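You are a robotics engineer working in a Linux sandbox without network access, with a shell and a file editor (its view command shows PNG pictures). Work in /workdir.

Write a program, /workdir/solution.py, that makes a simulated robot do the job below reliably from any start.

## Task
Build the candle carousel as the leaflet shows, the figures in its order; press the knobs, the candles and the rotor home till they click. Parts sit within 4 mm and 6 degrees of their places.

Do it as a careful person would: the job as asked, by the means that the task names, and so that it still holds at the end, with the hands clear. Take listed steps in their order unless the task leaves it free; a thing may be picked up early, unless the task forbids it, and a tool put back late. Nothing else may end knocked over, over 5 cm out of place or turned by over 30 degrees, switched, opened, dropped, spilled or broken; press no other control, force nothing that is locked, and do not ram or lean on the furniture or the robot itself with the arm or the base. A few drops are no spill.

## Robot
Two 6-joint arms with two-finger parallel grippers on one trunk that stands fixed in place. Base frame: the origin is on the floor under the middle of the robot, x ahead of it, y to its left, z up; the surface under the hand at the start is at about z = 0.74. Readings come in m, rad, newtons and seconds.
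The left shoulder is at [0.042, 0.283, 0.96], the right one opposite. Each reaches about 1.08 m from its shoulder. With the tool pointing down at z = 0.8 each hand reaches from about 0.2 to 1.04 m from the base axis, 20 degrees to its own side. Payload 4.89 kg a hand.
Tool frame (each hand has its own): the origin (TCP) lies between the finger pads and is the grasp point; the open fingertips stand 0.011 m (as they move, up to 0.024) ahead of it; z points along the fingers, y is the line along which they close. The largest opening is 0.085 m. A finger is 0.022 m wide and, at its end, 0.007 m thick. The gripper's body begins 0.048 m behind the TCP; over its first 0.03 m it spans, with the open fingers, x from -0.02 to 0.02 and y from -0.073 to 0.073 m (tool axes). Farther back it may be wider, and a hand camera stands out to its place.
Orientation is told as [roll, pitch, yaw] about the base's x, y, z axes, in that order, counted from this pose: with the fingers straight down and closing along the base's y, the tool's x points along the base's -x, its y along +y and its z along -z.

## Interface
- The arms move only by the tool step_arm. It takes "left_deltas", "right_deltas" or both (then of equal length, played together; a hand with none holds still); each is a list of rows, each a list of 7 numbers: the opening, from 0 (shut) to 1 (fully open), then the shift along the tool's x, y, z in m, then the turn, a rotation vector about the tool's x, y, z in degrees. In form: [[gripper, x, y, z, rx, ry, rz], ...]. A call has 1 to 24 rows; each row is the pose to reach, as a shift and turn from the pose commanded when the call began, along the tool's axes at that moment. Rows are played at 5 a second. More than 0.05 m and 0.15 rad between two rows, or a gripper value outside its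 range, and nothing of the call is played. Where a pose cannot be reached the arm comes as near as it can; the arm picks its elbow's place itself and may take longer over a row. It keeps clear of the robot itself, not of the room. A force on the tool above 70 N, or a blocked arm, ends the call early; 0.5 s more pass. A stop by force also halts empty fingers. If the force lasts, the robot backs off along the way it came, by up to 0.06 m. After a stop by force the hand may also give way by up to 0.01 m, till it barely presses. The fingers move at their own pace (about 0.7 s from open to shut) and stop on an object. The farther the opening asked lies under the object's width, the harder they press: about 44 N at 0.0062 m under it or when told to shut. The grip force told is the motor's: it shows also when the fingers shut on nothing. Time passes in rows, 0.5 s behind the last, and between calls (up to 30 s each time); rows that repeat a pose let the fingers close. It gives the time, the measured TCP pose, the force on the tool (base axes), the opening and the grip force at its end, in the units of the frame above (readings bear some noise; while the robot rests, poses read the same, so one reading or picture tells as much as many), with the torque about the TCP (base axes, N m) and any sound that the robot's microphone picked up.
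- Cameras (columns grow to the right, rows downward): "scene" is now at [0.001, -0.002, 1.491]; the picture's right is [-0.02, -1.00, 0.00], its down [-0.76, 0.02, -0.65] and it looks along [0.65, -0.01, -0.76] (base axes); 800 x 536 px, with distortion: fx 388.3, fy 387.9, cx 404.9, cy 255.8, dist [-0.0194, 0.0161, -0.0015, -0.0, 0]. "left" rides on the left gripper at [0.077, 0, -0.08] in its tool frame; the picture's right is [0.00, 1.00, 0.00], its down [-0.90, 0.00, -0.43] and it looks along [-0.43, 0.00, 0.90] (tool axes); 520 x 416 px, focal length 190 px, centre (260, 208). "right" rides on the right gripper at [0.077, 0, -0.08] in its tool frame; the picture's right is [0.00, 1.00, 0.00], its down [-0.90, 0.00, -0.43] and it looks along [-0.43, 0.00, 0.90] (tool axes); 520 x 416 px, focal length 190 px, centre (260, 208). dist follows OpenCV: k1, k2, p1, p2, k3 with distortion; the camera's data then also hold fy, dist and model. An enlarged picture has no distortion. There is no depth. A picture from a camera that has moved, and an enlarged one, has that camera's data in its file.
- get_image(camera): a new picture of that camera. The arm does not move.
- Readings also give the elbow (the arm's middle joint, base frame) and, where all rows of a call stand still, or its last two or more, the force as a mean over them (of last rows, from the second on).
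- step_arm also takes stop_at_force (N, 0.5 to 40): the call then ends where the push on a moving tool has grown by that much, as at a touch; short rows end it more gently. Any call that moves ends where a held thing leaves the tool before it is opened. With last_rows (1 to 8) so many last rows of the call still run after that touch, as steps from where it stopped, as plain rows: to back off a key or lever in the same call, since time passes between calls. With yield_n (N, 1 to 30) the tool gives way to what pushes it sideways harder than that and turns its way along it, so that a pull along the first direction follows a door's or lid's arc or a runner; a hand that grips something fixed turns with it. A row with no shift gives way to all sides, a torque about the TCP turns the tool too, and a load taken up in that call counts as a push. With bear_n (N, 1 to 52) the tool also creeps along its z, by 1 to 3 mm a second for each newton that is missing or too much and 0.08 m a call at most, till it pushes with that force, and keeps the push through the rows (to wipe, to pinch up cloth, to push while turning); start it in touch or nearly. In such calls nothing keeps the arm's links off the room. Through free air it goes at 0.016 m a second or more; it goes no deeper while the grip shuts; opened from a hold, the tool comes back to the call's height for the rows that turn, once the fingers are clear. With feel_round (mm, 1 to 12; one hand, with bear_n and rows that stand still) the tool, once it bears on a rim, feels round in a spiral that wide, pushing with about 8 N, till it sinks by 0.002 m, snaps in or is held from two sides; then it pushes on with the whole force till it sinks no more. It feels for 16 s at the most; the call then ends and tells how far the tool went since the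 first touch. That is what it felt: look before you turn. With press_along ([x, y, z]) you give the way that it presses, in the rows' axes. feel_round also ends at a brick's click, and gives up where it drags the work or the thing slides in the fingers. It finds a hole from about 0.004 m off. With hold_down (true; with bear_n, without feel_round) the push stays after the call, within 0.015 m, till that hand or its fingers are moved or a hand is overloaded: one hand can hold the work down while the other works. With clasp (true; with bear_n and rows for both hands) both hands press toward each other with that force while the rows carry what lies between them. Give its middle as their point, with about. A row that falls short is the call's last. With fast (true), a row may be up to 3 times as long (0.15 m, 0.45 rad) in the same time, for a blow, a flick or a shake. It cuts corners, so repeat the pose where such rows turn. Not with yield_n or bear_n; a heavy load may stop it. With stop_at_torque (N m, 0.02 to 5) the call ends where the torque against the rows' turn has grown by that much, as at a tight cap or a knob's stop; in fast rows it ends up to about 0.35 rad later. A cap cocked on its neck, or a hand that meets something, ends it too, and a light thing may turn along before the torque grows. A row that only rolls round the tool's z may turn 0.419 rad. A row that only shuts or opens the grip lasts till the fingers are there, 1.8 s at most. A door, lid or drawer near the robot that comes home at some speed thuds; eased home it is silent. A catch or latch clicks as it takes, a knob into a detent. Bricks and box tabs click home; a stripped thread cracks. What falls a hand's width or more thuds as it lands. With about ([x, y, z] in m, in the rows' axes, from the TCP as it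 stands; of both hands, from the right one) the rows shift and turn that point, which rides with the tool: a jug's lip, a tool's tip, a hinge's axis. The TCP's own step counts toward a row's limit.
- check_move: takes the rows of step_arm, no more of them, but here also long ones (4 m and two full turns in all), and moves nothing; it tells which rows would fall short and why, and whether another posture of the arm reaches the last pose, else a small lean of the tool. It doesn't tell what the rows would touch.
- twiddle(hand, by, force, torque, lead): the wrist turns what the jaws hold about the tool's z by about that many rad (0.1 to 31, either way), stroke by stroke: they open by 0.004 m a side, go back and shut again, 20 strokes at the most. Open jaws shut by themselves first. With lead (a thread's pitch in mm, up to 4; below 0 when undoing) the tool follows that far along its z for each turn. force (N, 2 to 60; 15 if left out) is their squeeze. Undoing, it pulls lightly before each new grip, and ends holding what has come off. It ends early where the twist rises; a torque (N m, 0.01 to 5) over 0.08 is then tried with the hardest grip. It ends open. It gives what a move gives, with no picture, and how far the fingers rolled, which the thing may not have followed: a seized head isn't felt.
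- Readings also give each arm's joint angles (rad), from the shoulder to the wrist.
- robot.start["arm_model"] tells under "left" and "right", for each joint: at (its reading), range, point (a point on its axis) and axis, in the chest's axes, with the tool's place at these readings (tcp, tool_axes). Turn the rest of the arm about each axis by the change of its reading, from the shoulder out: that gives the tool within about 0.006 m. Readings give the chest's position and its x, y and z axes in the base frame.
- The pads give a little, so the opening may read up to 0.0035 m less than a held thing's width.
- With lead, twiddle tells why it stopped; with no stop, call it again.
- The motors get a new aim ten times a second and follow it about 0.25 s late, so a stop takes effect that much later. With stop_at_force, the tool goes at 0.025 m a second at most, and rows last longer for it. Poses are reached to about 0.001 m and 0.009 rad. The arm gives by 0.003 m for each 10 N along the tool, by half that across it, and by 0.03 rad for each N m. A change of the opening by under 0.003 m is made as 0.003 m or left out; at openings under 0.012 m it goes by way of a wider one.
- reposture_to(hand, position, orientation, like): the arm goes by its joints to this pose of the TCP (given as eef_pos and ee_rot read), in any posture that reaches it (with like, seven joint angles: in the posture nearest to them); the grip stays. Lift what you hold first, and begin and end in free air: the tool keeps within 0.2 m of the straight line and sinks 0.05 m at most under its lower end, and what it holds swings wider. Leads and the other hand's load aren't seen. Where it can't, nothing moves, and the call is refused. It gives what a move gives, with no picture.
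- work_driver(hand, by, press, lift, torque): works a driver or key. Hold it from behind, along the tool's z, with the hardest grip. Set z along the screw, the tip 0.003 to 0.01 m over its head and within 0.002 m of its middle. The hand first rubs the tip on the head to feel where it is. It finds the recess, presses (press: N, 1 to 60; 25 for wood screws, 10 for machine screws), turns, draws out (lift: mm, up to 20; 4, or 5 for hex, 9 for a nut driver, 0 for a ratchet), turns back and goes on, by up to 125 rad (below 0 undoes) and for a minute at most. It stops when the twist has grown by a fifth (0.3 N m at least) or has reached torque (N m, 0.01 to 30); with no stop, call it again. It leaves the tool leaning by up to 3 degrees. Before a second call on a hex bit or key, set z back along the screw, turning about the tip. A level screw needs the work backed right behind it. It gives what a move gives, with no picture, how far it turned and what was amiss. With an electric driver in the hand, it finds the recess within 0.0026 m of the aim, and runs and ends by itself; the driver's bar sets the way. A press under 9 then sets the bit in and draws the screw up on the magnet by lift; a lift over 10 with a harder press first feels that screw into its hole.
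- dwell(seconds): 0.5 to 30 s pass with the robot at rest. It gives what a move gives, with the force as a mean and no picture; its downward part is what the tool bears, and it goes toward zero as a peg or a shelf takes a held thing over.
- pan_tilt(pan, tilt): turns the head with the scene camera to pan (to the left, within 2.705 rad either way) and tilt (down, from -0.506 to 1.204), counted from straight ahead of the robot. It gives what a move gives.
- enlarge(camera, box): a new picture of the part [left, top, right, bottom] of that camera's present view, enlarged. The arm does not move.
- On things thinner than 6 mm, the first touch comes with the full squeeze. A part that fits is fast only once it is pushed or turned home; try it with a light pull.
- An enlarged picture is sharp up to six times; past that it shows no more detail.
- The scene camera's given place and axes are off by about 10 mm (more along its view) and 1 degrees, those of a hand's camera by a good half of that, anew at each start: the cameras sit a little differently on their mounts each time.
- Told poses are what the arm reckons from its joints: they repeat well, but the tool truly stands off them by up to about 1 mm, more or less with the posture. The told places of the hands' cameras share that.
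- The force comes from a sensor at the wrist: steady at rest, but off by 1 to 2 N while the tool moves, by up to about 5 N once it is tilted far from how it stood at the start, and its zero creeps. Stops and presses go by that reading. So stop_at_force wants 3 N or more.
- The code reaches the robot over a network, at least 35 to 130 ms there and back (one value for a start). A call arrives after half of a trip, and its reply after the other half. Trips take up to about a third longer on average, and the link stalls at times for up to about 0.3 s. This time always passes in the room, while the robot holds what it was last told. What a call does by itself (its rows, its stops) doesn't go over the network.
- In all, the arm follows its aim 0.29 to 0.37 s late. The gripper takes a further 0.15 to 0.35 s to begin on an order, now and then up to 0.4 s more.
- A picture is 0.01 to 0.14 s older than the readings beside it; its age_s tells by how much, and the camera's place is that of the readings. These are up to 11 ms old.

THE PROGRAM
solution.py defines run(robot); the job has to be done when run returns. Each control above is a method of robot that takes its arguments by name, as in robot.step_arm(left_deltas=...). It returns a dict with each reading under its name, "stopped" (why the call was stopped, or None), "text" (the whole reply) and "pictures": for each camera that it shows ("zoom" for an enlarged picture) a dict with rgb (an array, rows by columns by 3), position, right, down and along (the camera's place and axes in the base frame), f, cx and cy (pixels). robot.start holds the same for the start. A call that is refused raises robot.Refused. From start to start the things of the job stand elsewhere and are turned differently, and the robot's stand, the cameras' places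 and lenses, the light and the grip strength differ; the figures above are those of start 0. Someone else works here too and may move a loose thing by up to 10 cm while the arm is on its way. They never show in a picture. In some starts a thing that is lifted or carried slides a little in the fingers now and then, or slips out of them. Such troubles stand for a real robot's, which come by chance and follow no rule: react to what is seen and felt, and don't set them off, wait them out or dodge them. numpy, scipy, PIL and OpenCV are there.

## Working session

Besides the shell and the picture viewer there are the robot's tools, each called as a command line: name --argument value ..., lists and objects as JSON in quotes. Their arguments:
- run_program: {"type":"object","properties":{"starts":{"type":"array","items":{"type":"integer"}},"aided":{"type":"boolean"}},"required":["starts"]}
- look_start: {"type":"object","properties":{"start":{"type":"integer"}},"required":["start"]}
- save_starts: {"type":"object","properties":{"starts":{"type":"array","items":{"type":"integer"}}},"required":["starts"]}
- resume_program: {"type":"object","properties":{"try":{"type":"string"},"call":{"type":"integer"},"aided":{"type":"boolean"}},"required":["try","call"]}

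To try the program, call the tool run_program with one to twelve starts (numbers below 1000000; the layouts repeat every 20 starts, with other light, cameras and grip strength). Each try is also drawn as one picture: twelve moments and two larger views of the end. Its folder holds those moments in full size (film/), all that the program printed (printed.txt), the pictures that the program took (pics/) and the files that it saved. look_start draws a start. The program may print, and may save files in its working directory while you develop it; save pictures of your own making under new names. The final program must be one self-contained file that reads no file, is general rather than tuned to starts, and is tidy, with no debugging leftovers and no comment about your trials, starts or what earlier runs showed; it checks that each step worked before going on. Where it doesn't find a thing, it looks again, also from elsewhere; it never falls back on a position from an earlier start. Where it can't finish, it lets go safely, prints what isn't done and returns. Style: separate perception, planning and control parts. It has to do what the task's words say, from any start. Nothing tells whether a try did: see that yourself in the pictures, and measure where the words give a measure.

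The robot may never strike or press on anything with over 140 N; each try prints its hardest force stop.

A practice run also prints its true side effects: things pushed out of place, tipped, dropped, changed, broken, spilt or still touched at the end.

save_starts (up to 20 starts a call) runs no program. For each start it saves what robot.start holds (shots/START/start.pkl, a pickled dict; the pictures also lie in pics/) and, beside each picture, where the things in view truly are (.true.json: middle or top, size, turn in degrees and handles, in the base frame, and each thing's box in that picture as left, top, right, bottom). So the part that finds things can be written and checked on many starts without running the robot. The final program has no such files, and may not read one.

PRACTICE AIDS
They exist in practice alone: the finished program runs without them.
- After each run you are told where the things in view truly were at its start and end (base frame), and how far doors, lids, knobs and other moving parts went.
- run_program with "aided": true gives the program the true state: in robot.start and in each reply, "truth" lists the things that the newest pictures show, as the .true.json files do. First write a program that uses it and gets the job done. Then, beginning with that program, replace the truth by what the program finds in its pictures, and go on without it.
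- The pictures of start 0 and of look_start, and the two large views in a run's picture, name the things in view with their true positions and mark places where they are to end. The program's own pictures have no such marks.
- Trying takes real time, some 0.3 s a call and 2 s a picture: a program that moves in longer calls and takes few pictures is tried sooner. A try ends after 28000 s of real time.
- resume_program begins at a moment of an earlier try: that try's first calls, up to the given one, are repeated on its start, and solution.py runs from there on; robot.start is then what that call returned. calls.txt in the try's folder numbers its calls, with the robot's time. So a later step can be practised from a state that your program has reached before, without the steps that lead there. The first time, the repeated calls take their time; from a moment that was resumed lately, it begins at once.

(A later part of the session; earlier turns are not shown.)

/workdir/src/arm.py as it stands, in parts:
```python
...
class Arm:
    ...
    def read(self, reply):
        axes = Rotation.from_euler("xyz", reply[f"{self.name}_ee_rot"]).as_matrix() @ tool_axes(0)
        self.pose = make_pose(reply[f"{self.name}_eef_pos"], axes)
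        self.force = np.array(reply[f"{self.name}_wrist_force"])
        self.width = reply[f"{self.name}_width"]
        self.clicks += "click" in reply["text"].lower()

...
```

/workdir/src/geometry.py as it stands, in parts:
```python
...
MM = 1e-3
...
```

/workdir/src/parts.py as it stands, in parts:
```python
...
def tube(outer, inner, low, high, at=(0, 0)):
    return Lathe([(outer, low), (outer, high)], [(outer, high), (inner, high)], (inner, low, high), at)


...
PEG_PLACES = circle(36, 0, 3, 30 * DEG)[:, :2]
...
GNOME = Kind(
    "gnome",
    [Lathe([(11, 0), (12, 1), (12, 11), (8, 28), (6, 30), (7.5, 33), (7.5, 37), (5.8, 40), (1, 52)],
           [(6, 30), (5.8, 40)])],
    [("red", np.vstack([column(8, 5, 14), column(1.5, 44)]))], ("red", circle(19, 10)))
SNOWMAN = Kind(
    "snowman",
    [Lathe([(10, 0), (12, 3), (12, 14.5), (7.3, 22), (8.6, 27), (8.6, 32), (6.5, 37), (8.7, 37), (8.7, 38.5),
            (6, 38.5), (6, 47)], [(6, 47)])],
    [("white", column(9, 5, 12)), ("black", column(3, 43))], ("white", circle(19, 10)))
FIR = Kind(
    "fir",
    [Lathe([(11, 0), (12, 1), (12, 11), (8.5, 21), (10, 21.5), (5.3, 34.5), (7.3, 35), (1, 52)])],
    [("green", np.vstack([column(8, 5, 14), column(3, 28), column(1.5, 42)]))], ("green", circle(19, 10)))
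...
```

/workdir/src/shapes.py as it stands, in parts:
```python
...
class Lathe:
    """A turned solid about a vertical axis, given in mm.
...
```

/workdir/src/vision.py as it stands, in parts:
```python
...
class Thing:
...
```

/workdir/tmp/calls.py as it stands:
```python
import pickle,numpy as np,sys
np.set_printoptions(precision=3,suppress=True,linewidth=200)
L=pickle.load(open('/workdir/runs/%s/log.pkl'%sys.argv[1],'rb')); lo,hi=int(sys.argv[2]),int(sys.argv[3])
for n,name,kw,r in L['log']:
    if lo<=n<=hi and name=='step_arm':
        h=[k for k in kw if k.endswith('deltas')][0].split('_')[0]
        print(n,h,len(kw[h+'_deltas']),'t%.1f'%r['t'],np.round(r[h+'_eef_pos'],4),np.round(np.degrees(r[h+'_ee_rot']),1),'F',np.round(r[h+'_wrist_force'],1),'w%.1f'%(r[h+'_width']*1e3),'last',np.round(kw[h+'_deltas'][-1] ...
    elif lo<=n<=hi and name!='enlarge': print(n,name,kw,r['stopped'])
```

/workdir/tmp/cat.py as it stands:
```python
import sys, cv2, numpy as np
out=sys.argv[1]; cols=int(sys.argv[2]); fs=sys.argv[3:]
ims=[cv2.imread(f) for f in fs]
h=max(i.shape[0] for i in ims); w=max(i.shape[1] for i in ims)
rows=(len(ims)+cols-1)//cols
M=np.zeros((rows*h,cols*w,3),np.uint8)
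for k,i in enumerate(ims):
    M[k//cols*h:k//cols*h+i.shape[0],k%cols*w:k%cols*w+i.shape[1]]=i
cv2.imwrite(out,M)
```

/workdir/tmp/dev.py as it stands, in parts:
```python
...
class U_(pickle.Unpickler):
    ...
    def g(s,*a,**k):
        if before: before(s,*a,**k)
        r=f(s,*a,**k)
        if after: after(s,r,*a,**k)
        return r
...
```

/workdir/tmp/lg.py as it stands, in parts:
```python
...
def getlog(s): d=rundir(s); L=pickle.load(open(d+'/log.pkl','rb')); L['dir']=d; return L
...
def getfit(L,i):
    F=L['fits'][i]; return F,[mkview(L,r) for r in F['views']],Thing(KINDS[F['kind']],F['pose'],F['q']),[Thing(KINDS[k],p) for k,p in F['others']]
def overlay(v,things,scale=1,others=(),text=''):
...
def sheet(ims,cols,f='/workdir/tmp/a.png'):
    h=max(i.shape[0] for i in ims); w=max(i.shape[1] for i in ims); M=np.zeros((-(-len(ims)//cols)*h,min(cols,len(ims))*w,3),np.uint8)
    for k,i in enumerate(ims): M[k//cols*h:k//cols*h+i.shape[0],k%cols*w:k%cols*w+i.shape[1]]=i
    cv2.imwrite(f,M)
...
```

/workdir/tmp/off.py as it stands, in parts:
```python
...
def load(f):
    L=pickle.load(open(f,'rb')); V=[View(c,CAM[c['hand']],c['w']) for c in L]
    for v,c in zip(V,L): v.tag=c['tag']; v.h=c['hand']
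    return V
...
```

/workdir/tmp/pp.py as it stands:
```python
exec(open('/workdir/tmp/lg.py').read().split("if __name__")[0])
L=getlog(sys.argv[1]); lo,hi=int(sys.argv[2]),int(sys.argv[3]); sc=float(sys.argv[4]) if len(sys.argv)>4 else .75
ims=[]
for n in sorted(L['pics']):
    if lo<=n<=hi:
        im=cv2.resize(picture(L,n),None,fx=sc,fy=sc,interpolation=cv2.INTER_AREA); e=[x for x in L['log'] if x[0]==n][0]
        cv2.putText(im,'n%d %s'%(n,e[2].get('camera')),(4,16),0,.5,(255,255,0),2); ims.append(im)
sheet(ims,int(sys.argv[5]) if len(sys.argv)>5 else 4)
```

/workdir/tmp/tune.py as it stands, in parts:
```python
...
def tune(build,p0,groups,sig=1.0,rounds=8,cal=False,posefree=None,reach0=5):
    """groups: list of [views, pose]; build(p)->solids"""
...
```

View /workdir/tmp/c.png

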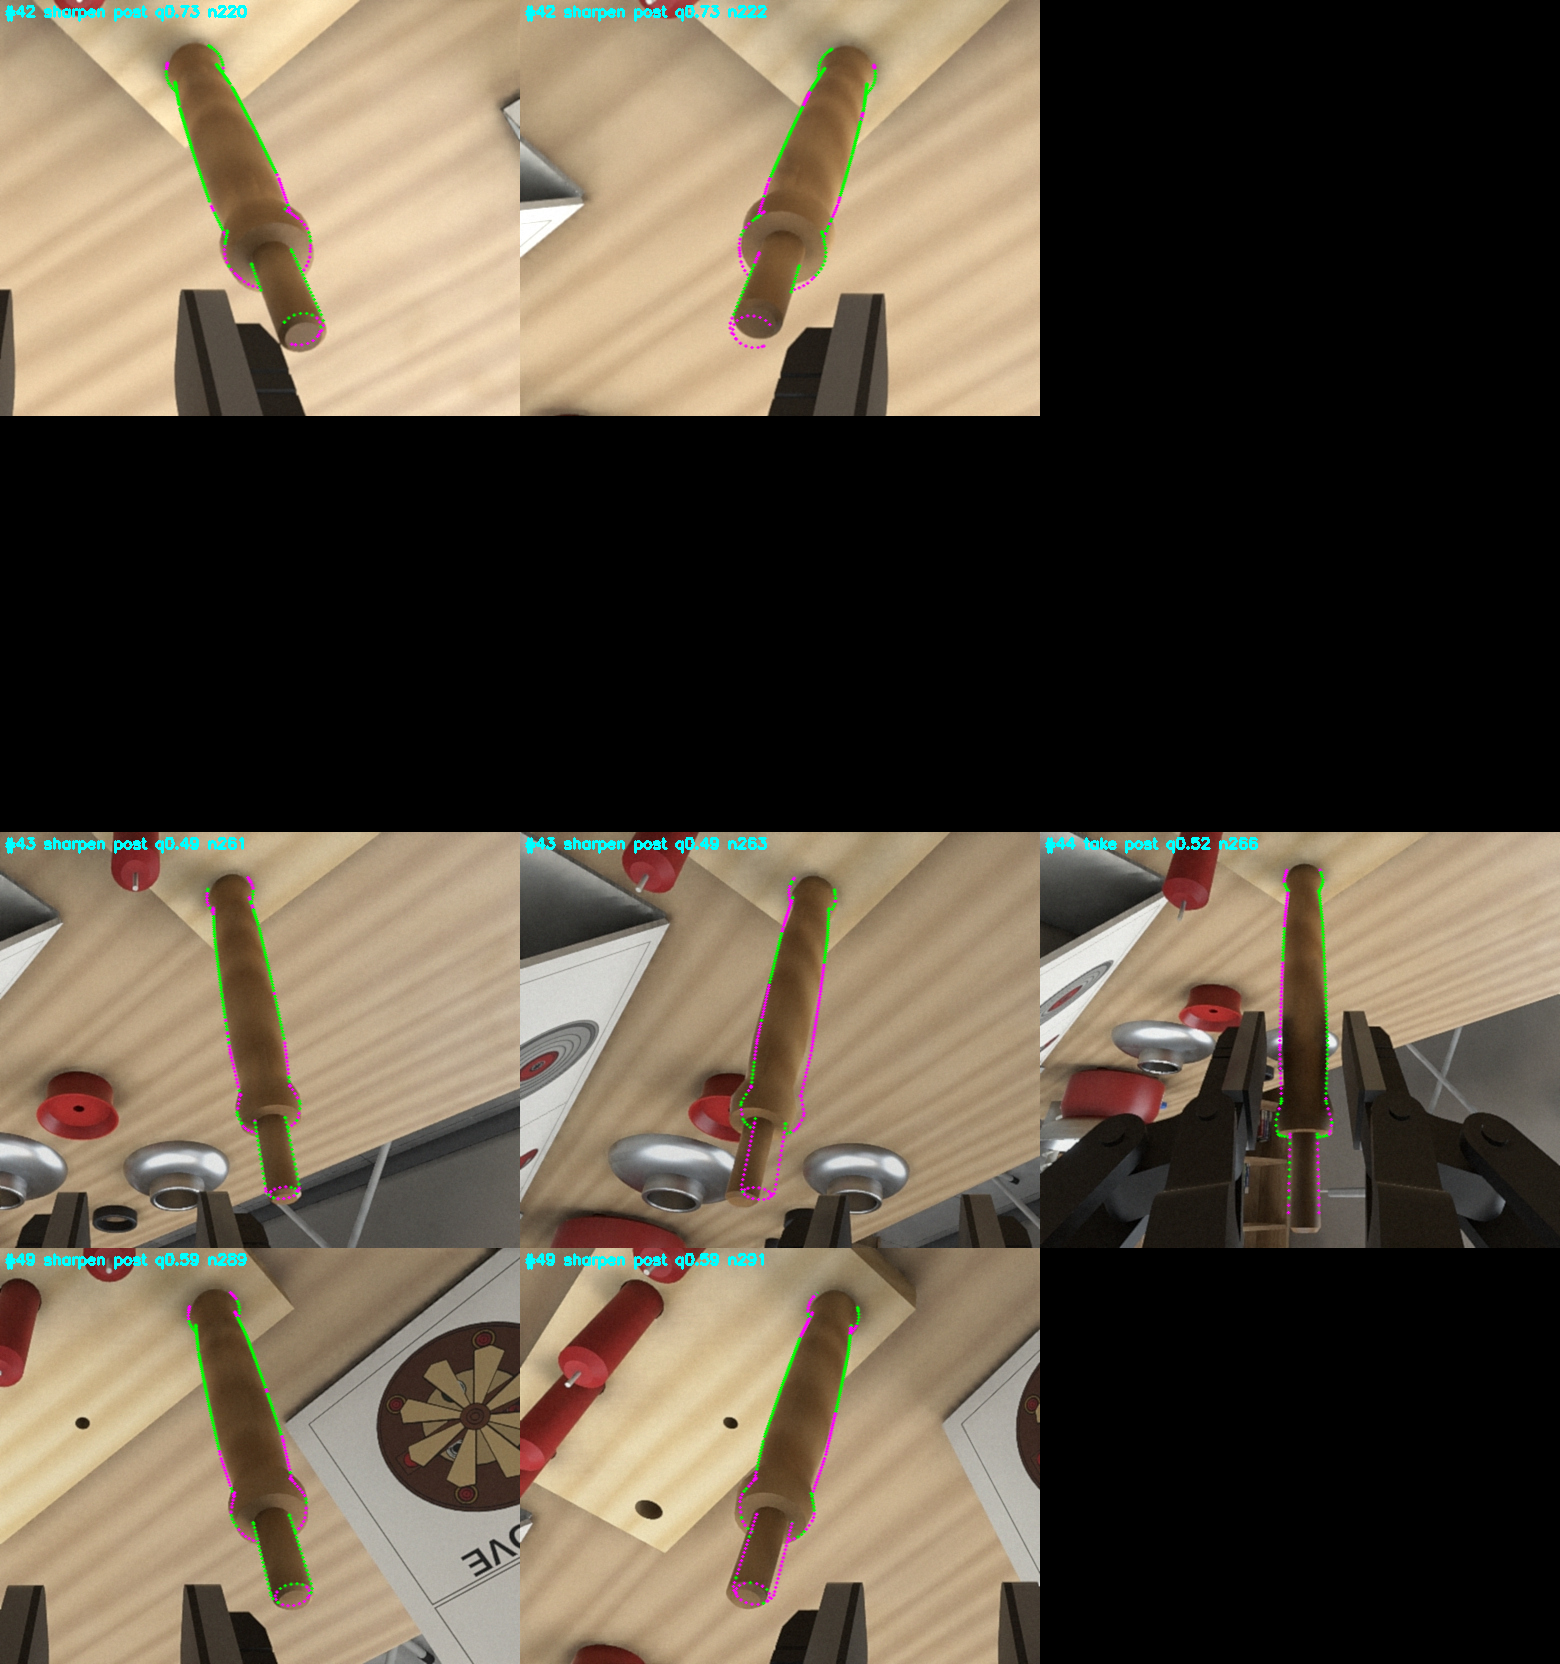

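```bash
cd /workdir
cat tmp/tune.py; cat tmp/t7.py | head -40; cat tmp/show.py; python - <<'E'
import pickle
L=pickle.load(open('/workdir/runs/007_start0/log.pkl','rb'))
print(type(L),len(L)); print(L[0].keys() if isinstance(L[0],dict) else L[0][:2])
import collections
print(collections.Counter(e['tag'] if isinstance(e,dict) else e[0] for e in L))
E
```

```text
from scipy.spatial import cKDTree
def tune(build,p0,groups,sig=1.0,rounds=8,cal=False,posefree=None,reach0=5):
    """groups: list of [views, pose]; build(p)->solids"""
    names=list(p0); p=np.array([p0[n] for n in names],float); n=len(p)
    mk=lambda p:Kind('x',build(dict(zip(names,p))),[])
    per=12 if cal else 6
    pf=np.array([.005,.005,.0007,.003,.003,.05] if posefree is None else posefree)
    first=[g[1].copy() for g in groups]
    for r in range(rounds):
        K=mk(p); Ks=[mk(p+.04*np.eye(n)[i]) for i in range(n)]
        N=n+per*len(groups); A=np.zeros((N,N)); b=np.zeros(N); hit=tot=0; sq=[]
        A[:n,:n]=np.eye(n)/sig**2; b[:n]=-(p-np.array(list(p0.values())))/sig**2
        for gi,g in enumerate(groups):
            o=n+per*gi; pose=g[1]
            A[o:o+6,o:o+6]+=np.diag(1/pf**2); b[o:o+6]-=np.r_[pose[:3,3]-first[gi][:3,3],turn_vector(pose[:3,:3]@first[gi][:3,:3].T)]/pf**2
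            if cal: A[o+6:o+12,o+6:o+12]+=np.eye(6)/.01**2
            for v in g[0]:
                oth=g[2] if len(g)>2 else ()
                P,T=v.outline(K,pose,oth)
                if len(P)<10: continue
                W=transform(pose,P); reach=max(2,reach0*(1-r/(rounds-2)))
                m,gap,c=v.match(W,T@pose[:3,:3].T,reach)
                J=np.zeros((len(P),N)); eye=transform(inverse(pose),v.pose[:3,3]); sp=max(4*v.pixel_size(transform(pose,K.middle)),.6*MM)
                for i in range(n):
                    Q=np.vstack([s.edges(eye,sp)[0] for s in Ks[i].solids]); d,ix=cKDTree(Q).query(P)
                    D=(Q[ix]-P)*(d<.12*MM)[:,None]; J[:,i]=np.sum(m*(D@pose[:3,:3].T),1)/.04
                rows=np.c_[m,np.cross(W-pose[:3,3],m)]; J[:,o:o+6]=rows
                if cal:
                    ax,lev=v.pose[:3,:3],pose[:3,3]-v.pose[:3,3]
                    J[:,o+6:o+12]=-np.c_[rows[:,:3]@ax,(rows[:,3:]+np.cross(lev,rows[:,:3]))@ax]
                w=c/(1+(gap/(.4*reach))**2)
                A+=J.T*w@J; b+=J.T@(w*gap); hit+=np.sum(c*ramp(abs(gap),1.8,1)); tot+=len(P)
        s=np.linalg.solve(A,b); p=p+s[:n]
        for gi,g in enumerate(groups):
            o=n+per*gi; g[1]=nudged(g[1],s[o:o+6])
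            if cal: c=g[0][0].camera; c.correction=c.correction@nudged(np.eye(4),s[o+6:o+12])
    sd=np.sqrt(np.diag(np.linalg.inv(A)))[:n]
    print('quality %.2f'%(hit/tot),' '.join('%s=%.2f(%.2f)'%x for x in zip(names,p,sd)))
    return mk(p)
exec(open('tmp/off.py').read()); exec(open('tmp/tune.py').read())
V6=load('runs/006_start0/log.pkl'); V=load('runs/007_start0/log.pkl'); V8=load('runs/008_start0/log.pkl')
G=[]
for h,vs in(('right',V6),('left',V)):
    vs=[v for v in vs if v.tag in('base','ring')]+[v for v in V8 if v.tag=='tile' and v.h==h]
    b=calibrate(CAM[h],vs,Thing(BASE,upright([.595,.048,.74],0)),2*MM); b.pose[2,3]=.74; G.append([vs,b.pose])
def build(p):
    return [Lathe([(p['R'],0),(p['R'],p['zc']),(p['rc'],p['top'])],[(p['rc'],p['top'])]),tube(p['ro'],p['ri'],p['top'],p['rt']),
      *(tube(p['so'],p['si'],p['top'],32,(s*p['sx'],0)) for s in(1,-1)),
      *(tube(p['co'],p['ci'],p['top'],p['ct'],(a*p['cx'],b*p['cy'])) for a in(1,-1) for b in(1,-1))]
K=tune(build,dict(R=100,zc=15,rc=97,top=18,ro=14.5,ri=10.9,rt=24.5,so=11.3,si=6.4,sx=74,co=10.75,ci=7.75,ct=31.4,cx=52.7,cy=62.8),G,cal=True,rounds=10)
for g in G: print(vec(g[1]),vec(g[0][0].camera.correction))
import sys,pickle,cv2,numpy as np
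L=pickle.load(open(sys.argv[1],'rb')); cols=int(sys.argv[2]); sc=float(sys.argv[3]); tags=sys.argv[4:]
ims=[]
for k,c in enumerate(L):
    if c['tag'] in tags or str(k) in tags:
        im=cv2.resize(c['rgb'][...,::-1],None,fx=sc,fy=sc,interpolation=cv2.INTER_AREA).copy(); cv2.putText(im,f"{k} {c['tag']}",(5,18),0,.55,(255,255,0),2); ims.append(im)
while len(ims)%cols: ims.append(ims[0]*0)
cv2.imwrite('tmp/a.png',np.vstack([np.hstack(ims[i:i+cols]) for i in range(0,len(ims),cols)]))
<class 'list'> 61
dict_keys(['position', 'right', 'down', 'along', 'f', 'cx', 'cy', 'age_s', 'rgb', 'tag', 'hand', 'p', 'R', 'w', 'q'])
Counter({'base': 6, 'bar': 3, 'bearing_side': 1, 'bearing_top': 1, 'bearing_held': 1, 'bearing_show': 1, 'bearing_under': 1, 'fir_side': 1, 'fir_top': 1, 'fir_held': 1, 'fir_show': 1, 'fir_under': 1, 'snowman_side': 1, 'snowman_top': 1, 'snowman_held': 1, 'snowman_show': 1, 'snowman_under': 1, 'gnome_side': 1, 'gnome_top': 1, 'gnome_held': 1, 'gnome_show': 1, 'gnome_under': 1, 'knob_side': 1, 'knob_top': 1, 'knob_held': 1, 'knob_show': 1, 'knob_under': 1, 'candle_side': 1, 'candle_top': 1, 'candle_held': 1, 'candle_show': 1, 'candle_under': 1, 'spindle_side': 1, 'spindle_top': 1, 'spindle_held': 1, 'spindle_show': 1, 'spindle_foot': 1, 'spindle_under': 1, 'post_side': 1, 'post_top': 1, 'post_held': 1, 'post_show': 1, 'post_foot': 1, 'post_under': 1, 'turntable_side': 1, 'turntable_top': 1, 'turntable_held': 1, 'turntable_show': 1, 'turntable_under': 1, 'rotor_side': 1, 'rotor_top': 1, 'rotor_held': 1, 'rotor_show': 1, 'rotor_under': 1})
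```

```bash
cd /workdir && python tmp/show.py runs/007_start0/log.pkl 4 0.75 bearing_show bearing_under gnome_show gnome_under knob_show knob_under candle_show candle_under spindle_foot spindle_under post_foot post_show turntable_show turntable_under rotor_show rotor_under
```

```text
(no output)
```

View /workdir/tmp/a.png

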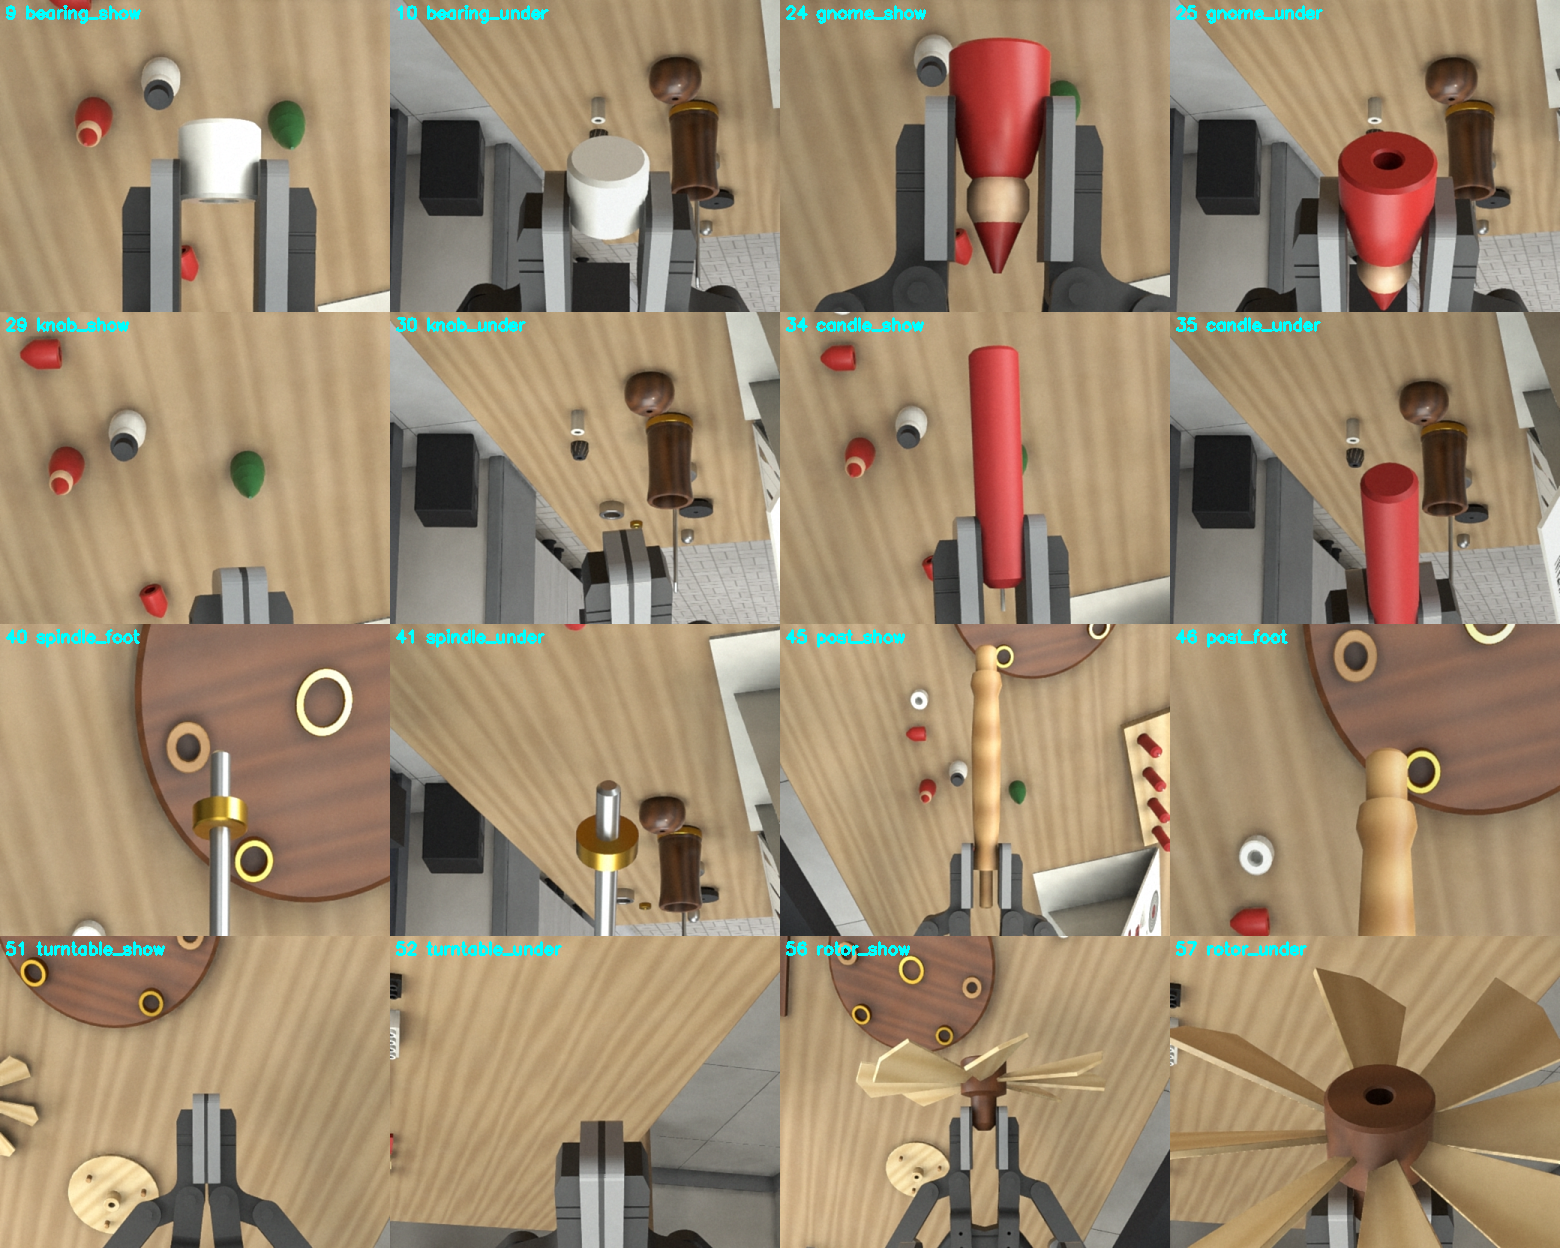

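```bash
cd /workdir && cat > tmp/t20.py <<'E'
exec(open('/workdir/tmp/lg.py').read().split("if __name__")[0]); exec(open('tmp/tune.py').read())
LS=[getlog('013_start%d'%k) for k in (0,3,6,9)]
def groups(kind,whos=('take',),minq=.45):
    G=[]
    for L in LS:
        for i,F in enumerate(L['fits']):
            if F['kind']==kind and F['who'] in whos and F['q']>minq:
                F,V,t,o=getfit(L,i); G.append([V,t.pose,o])
    return G
def show(K,G,n=3,name='a'):
    ims=[overlay(v,[Thing(K,g[1])],1,g[2]) for g in G[:n] for v in g[0][-3:]]; sheet(ims,3,'/workdir/tmp/%s.png'%name)
def prof(p,spec): return [tuple(p[x] if isinstance(x,str) else x for x in e) for e in spec]
which=sys.argv[1:]
if 'bearing' in which:
    G=groups('bearing',('take','measure_built'))
    K=tune(lambda p:[Lathe(prof(p,[('r0',0),('R','z1'),('R','z2'),('rt',18)]),prof(p,[('rt',18),('ri',18)]),(4.0,4,18))],dict(r0=8.7,R=10,z1=1.5,z2=17,rt=8.9,ri=4.7),G,posefree=[.005,.005,.0004,.003,.003,.05]); show(K,G,2,'a')
if 'turntable' in which:
    G=groups('turntable',('take',))
    K=tune(lambda p:[Lathe(prof(p,[('R',0),('R','h1'),('R2','h')]),prof(p,[('R2','h')])),tube(p['ro'],p['ri'],p['h'],p['H']),*(Lathe(prof(p,[('rp','h'),('rp','hp'),('rq','hq')]),prof(p,[('rq','hq')]),at=pl*p['c']/36) for pl in PEG_PLACES)],dict(R=52,h1=5.2,R2=51.2,h=6,ro=8.5,ri=3.9,H=25,rp=2.75,hp=15,rq=2,hq=16,c=36),G,posefree=[.005,.005,.0004,.003,.003,.05]); show(K,G,2,'b')
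def generic(kind,G,fixed=(0,),sig=.5):
    s=kind.solids[0]; P=(s.profile/MM).round(2); R=(s.rims/MM).round(2)
    p0={}
    for k,(r,z) in enumerate(P):
        p0['r%d'%k]=r
        if k not in fixed: p0['z%d'%k]=z
    def build(p):
        pr=[(p['r%d'%k],p.get('z%d'%k,P[k,1])) for k in range(len(P))]
        for k in range(1,len(pr)): pr[k]=(pr[k][0],max(pr[k][1],pr[k-1][1]))
        return [Lathe(pr,[pr[k] for k in range(len(P)) if len(R) and abs(R-P[k]).max(1).min()<1e-3]),*kind.solids[1:]]
    K=tune(build,p0,G,sig=sig,posefree=[.005,.005,.0003,.003,.003,.05]); print([tuple(map(float,x)) for x in (K.solids[0].profile/MM).round(1)]); return K
for k,n in zip((GNOME,SNOWMAN,FIR),'cde'):
    if k.name in which: G=groups(k.name); show(generic(k,G),G,1,n)
E
python tmp/t20.py bearing turntable gnome snowman fir; python tmp/cat.py tmp/f.png 1 tmp/a.png tmp/b.png
```

```text
quality 0.76 r0=8.70(1.00) R=10.05(0.01) z1=1.10(0.03) z2=16.85(0.02) rt=9.06(0.01) ri=4.85(0.01)
quality 0.84 R=51.86(0.02) h1=5.18(0.19) R2=51.36(0.02) h=6.50(0.03) ro=8.82(0.01) ri=3.79(0.04) H=24.48(0.03) rp=2.89(0.01) hp=15.36(0.07) rq=1.97(0.02) hq=16.40(0.03) c=36.01(0.01)
quality 0.92 r0=10.51(0.11) r1=11.81(0.02) z1=0.93(0.05) r2=11.73(0.02) z2=12.71(0.10) r3=7.99(0.03) z3=28.00(0.10) r4=6.32(0.03) z4=30.04(0.05) r5=7.35(0.02) z5=31.90(0.08) r6=7.47(0.02) z6=36.61(0.09) r7=5.82(0.01) z7=40.20(0.05) r8=0.92(0.02) z8=52.26(0.05)
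[(10.5, 0.0), (11.8, 0.9), (11.7, 12.7), (8.0, 28.0), (6.3, 30.0), (7.4, 31.9), (7.5, 36.6), (5.8, 40.2), (0.9, 52.3)]
quality 0.84 r0=10.16(0.04) r1=12.01(0.02) z1=2.93(0.07) r2=11.99(0.02) z2=14.93(0.07) r3=7.39(0.03) z3=22.75(0.07) r4=9.02(0.03) z4=27.39(0.12) r5=8.78(0.04) z5=32.11(0.21) r6=7.32(0.09) z6=37.13(0.05) r7=8.74(0.02) z7=37.00(0.50) r8=8.92(0.02) z8=38.70(0.05) r9=5.96(0.02) z9=38.50(0.50) r10=6.15(0.01) z10=47.16(0.04)
[(10.2, 0.0), (12.0, 2.9), (12.0, 14.9), (7.4, 22.8), (9.0, 27.4), (8.8, 32.1), (7.3, 37.1), (8.7, 37.1), (8.9, 38.7), (6.0, 38.7), (6.2, 47.2)]
quality 0.91 r0=11.00(0.50) r1=11.78(0.02) z1=0.61(0.06) r2=11.88(0.02) z2=11.07(0.13) r3=8.38(0.06) z3=20.96(0.08) r4=10.38(0.02) z4=21.71(0.04) r5=5.57(0.04) z5=34.19(0.06) r6=7.38(0.01) z6=34.73(0.04) r7=0.94(0.03) z7=51.65(0.05)
[(11.0, 0.0), (11.8, 0.6), (11.9, 11.1), (8.4, 21.0), (10.4, 21.7), (5.6, 34.2), (7.4, 34.7), (0.9, 51.7)]
```

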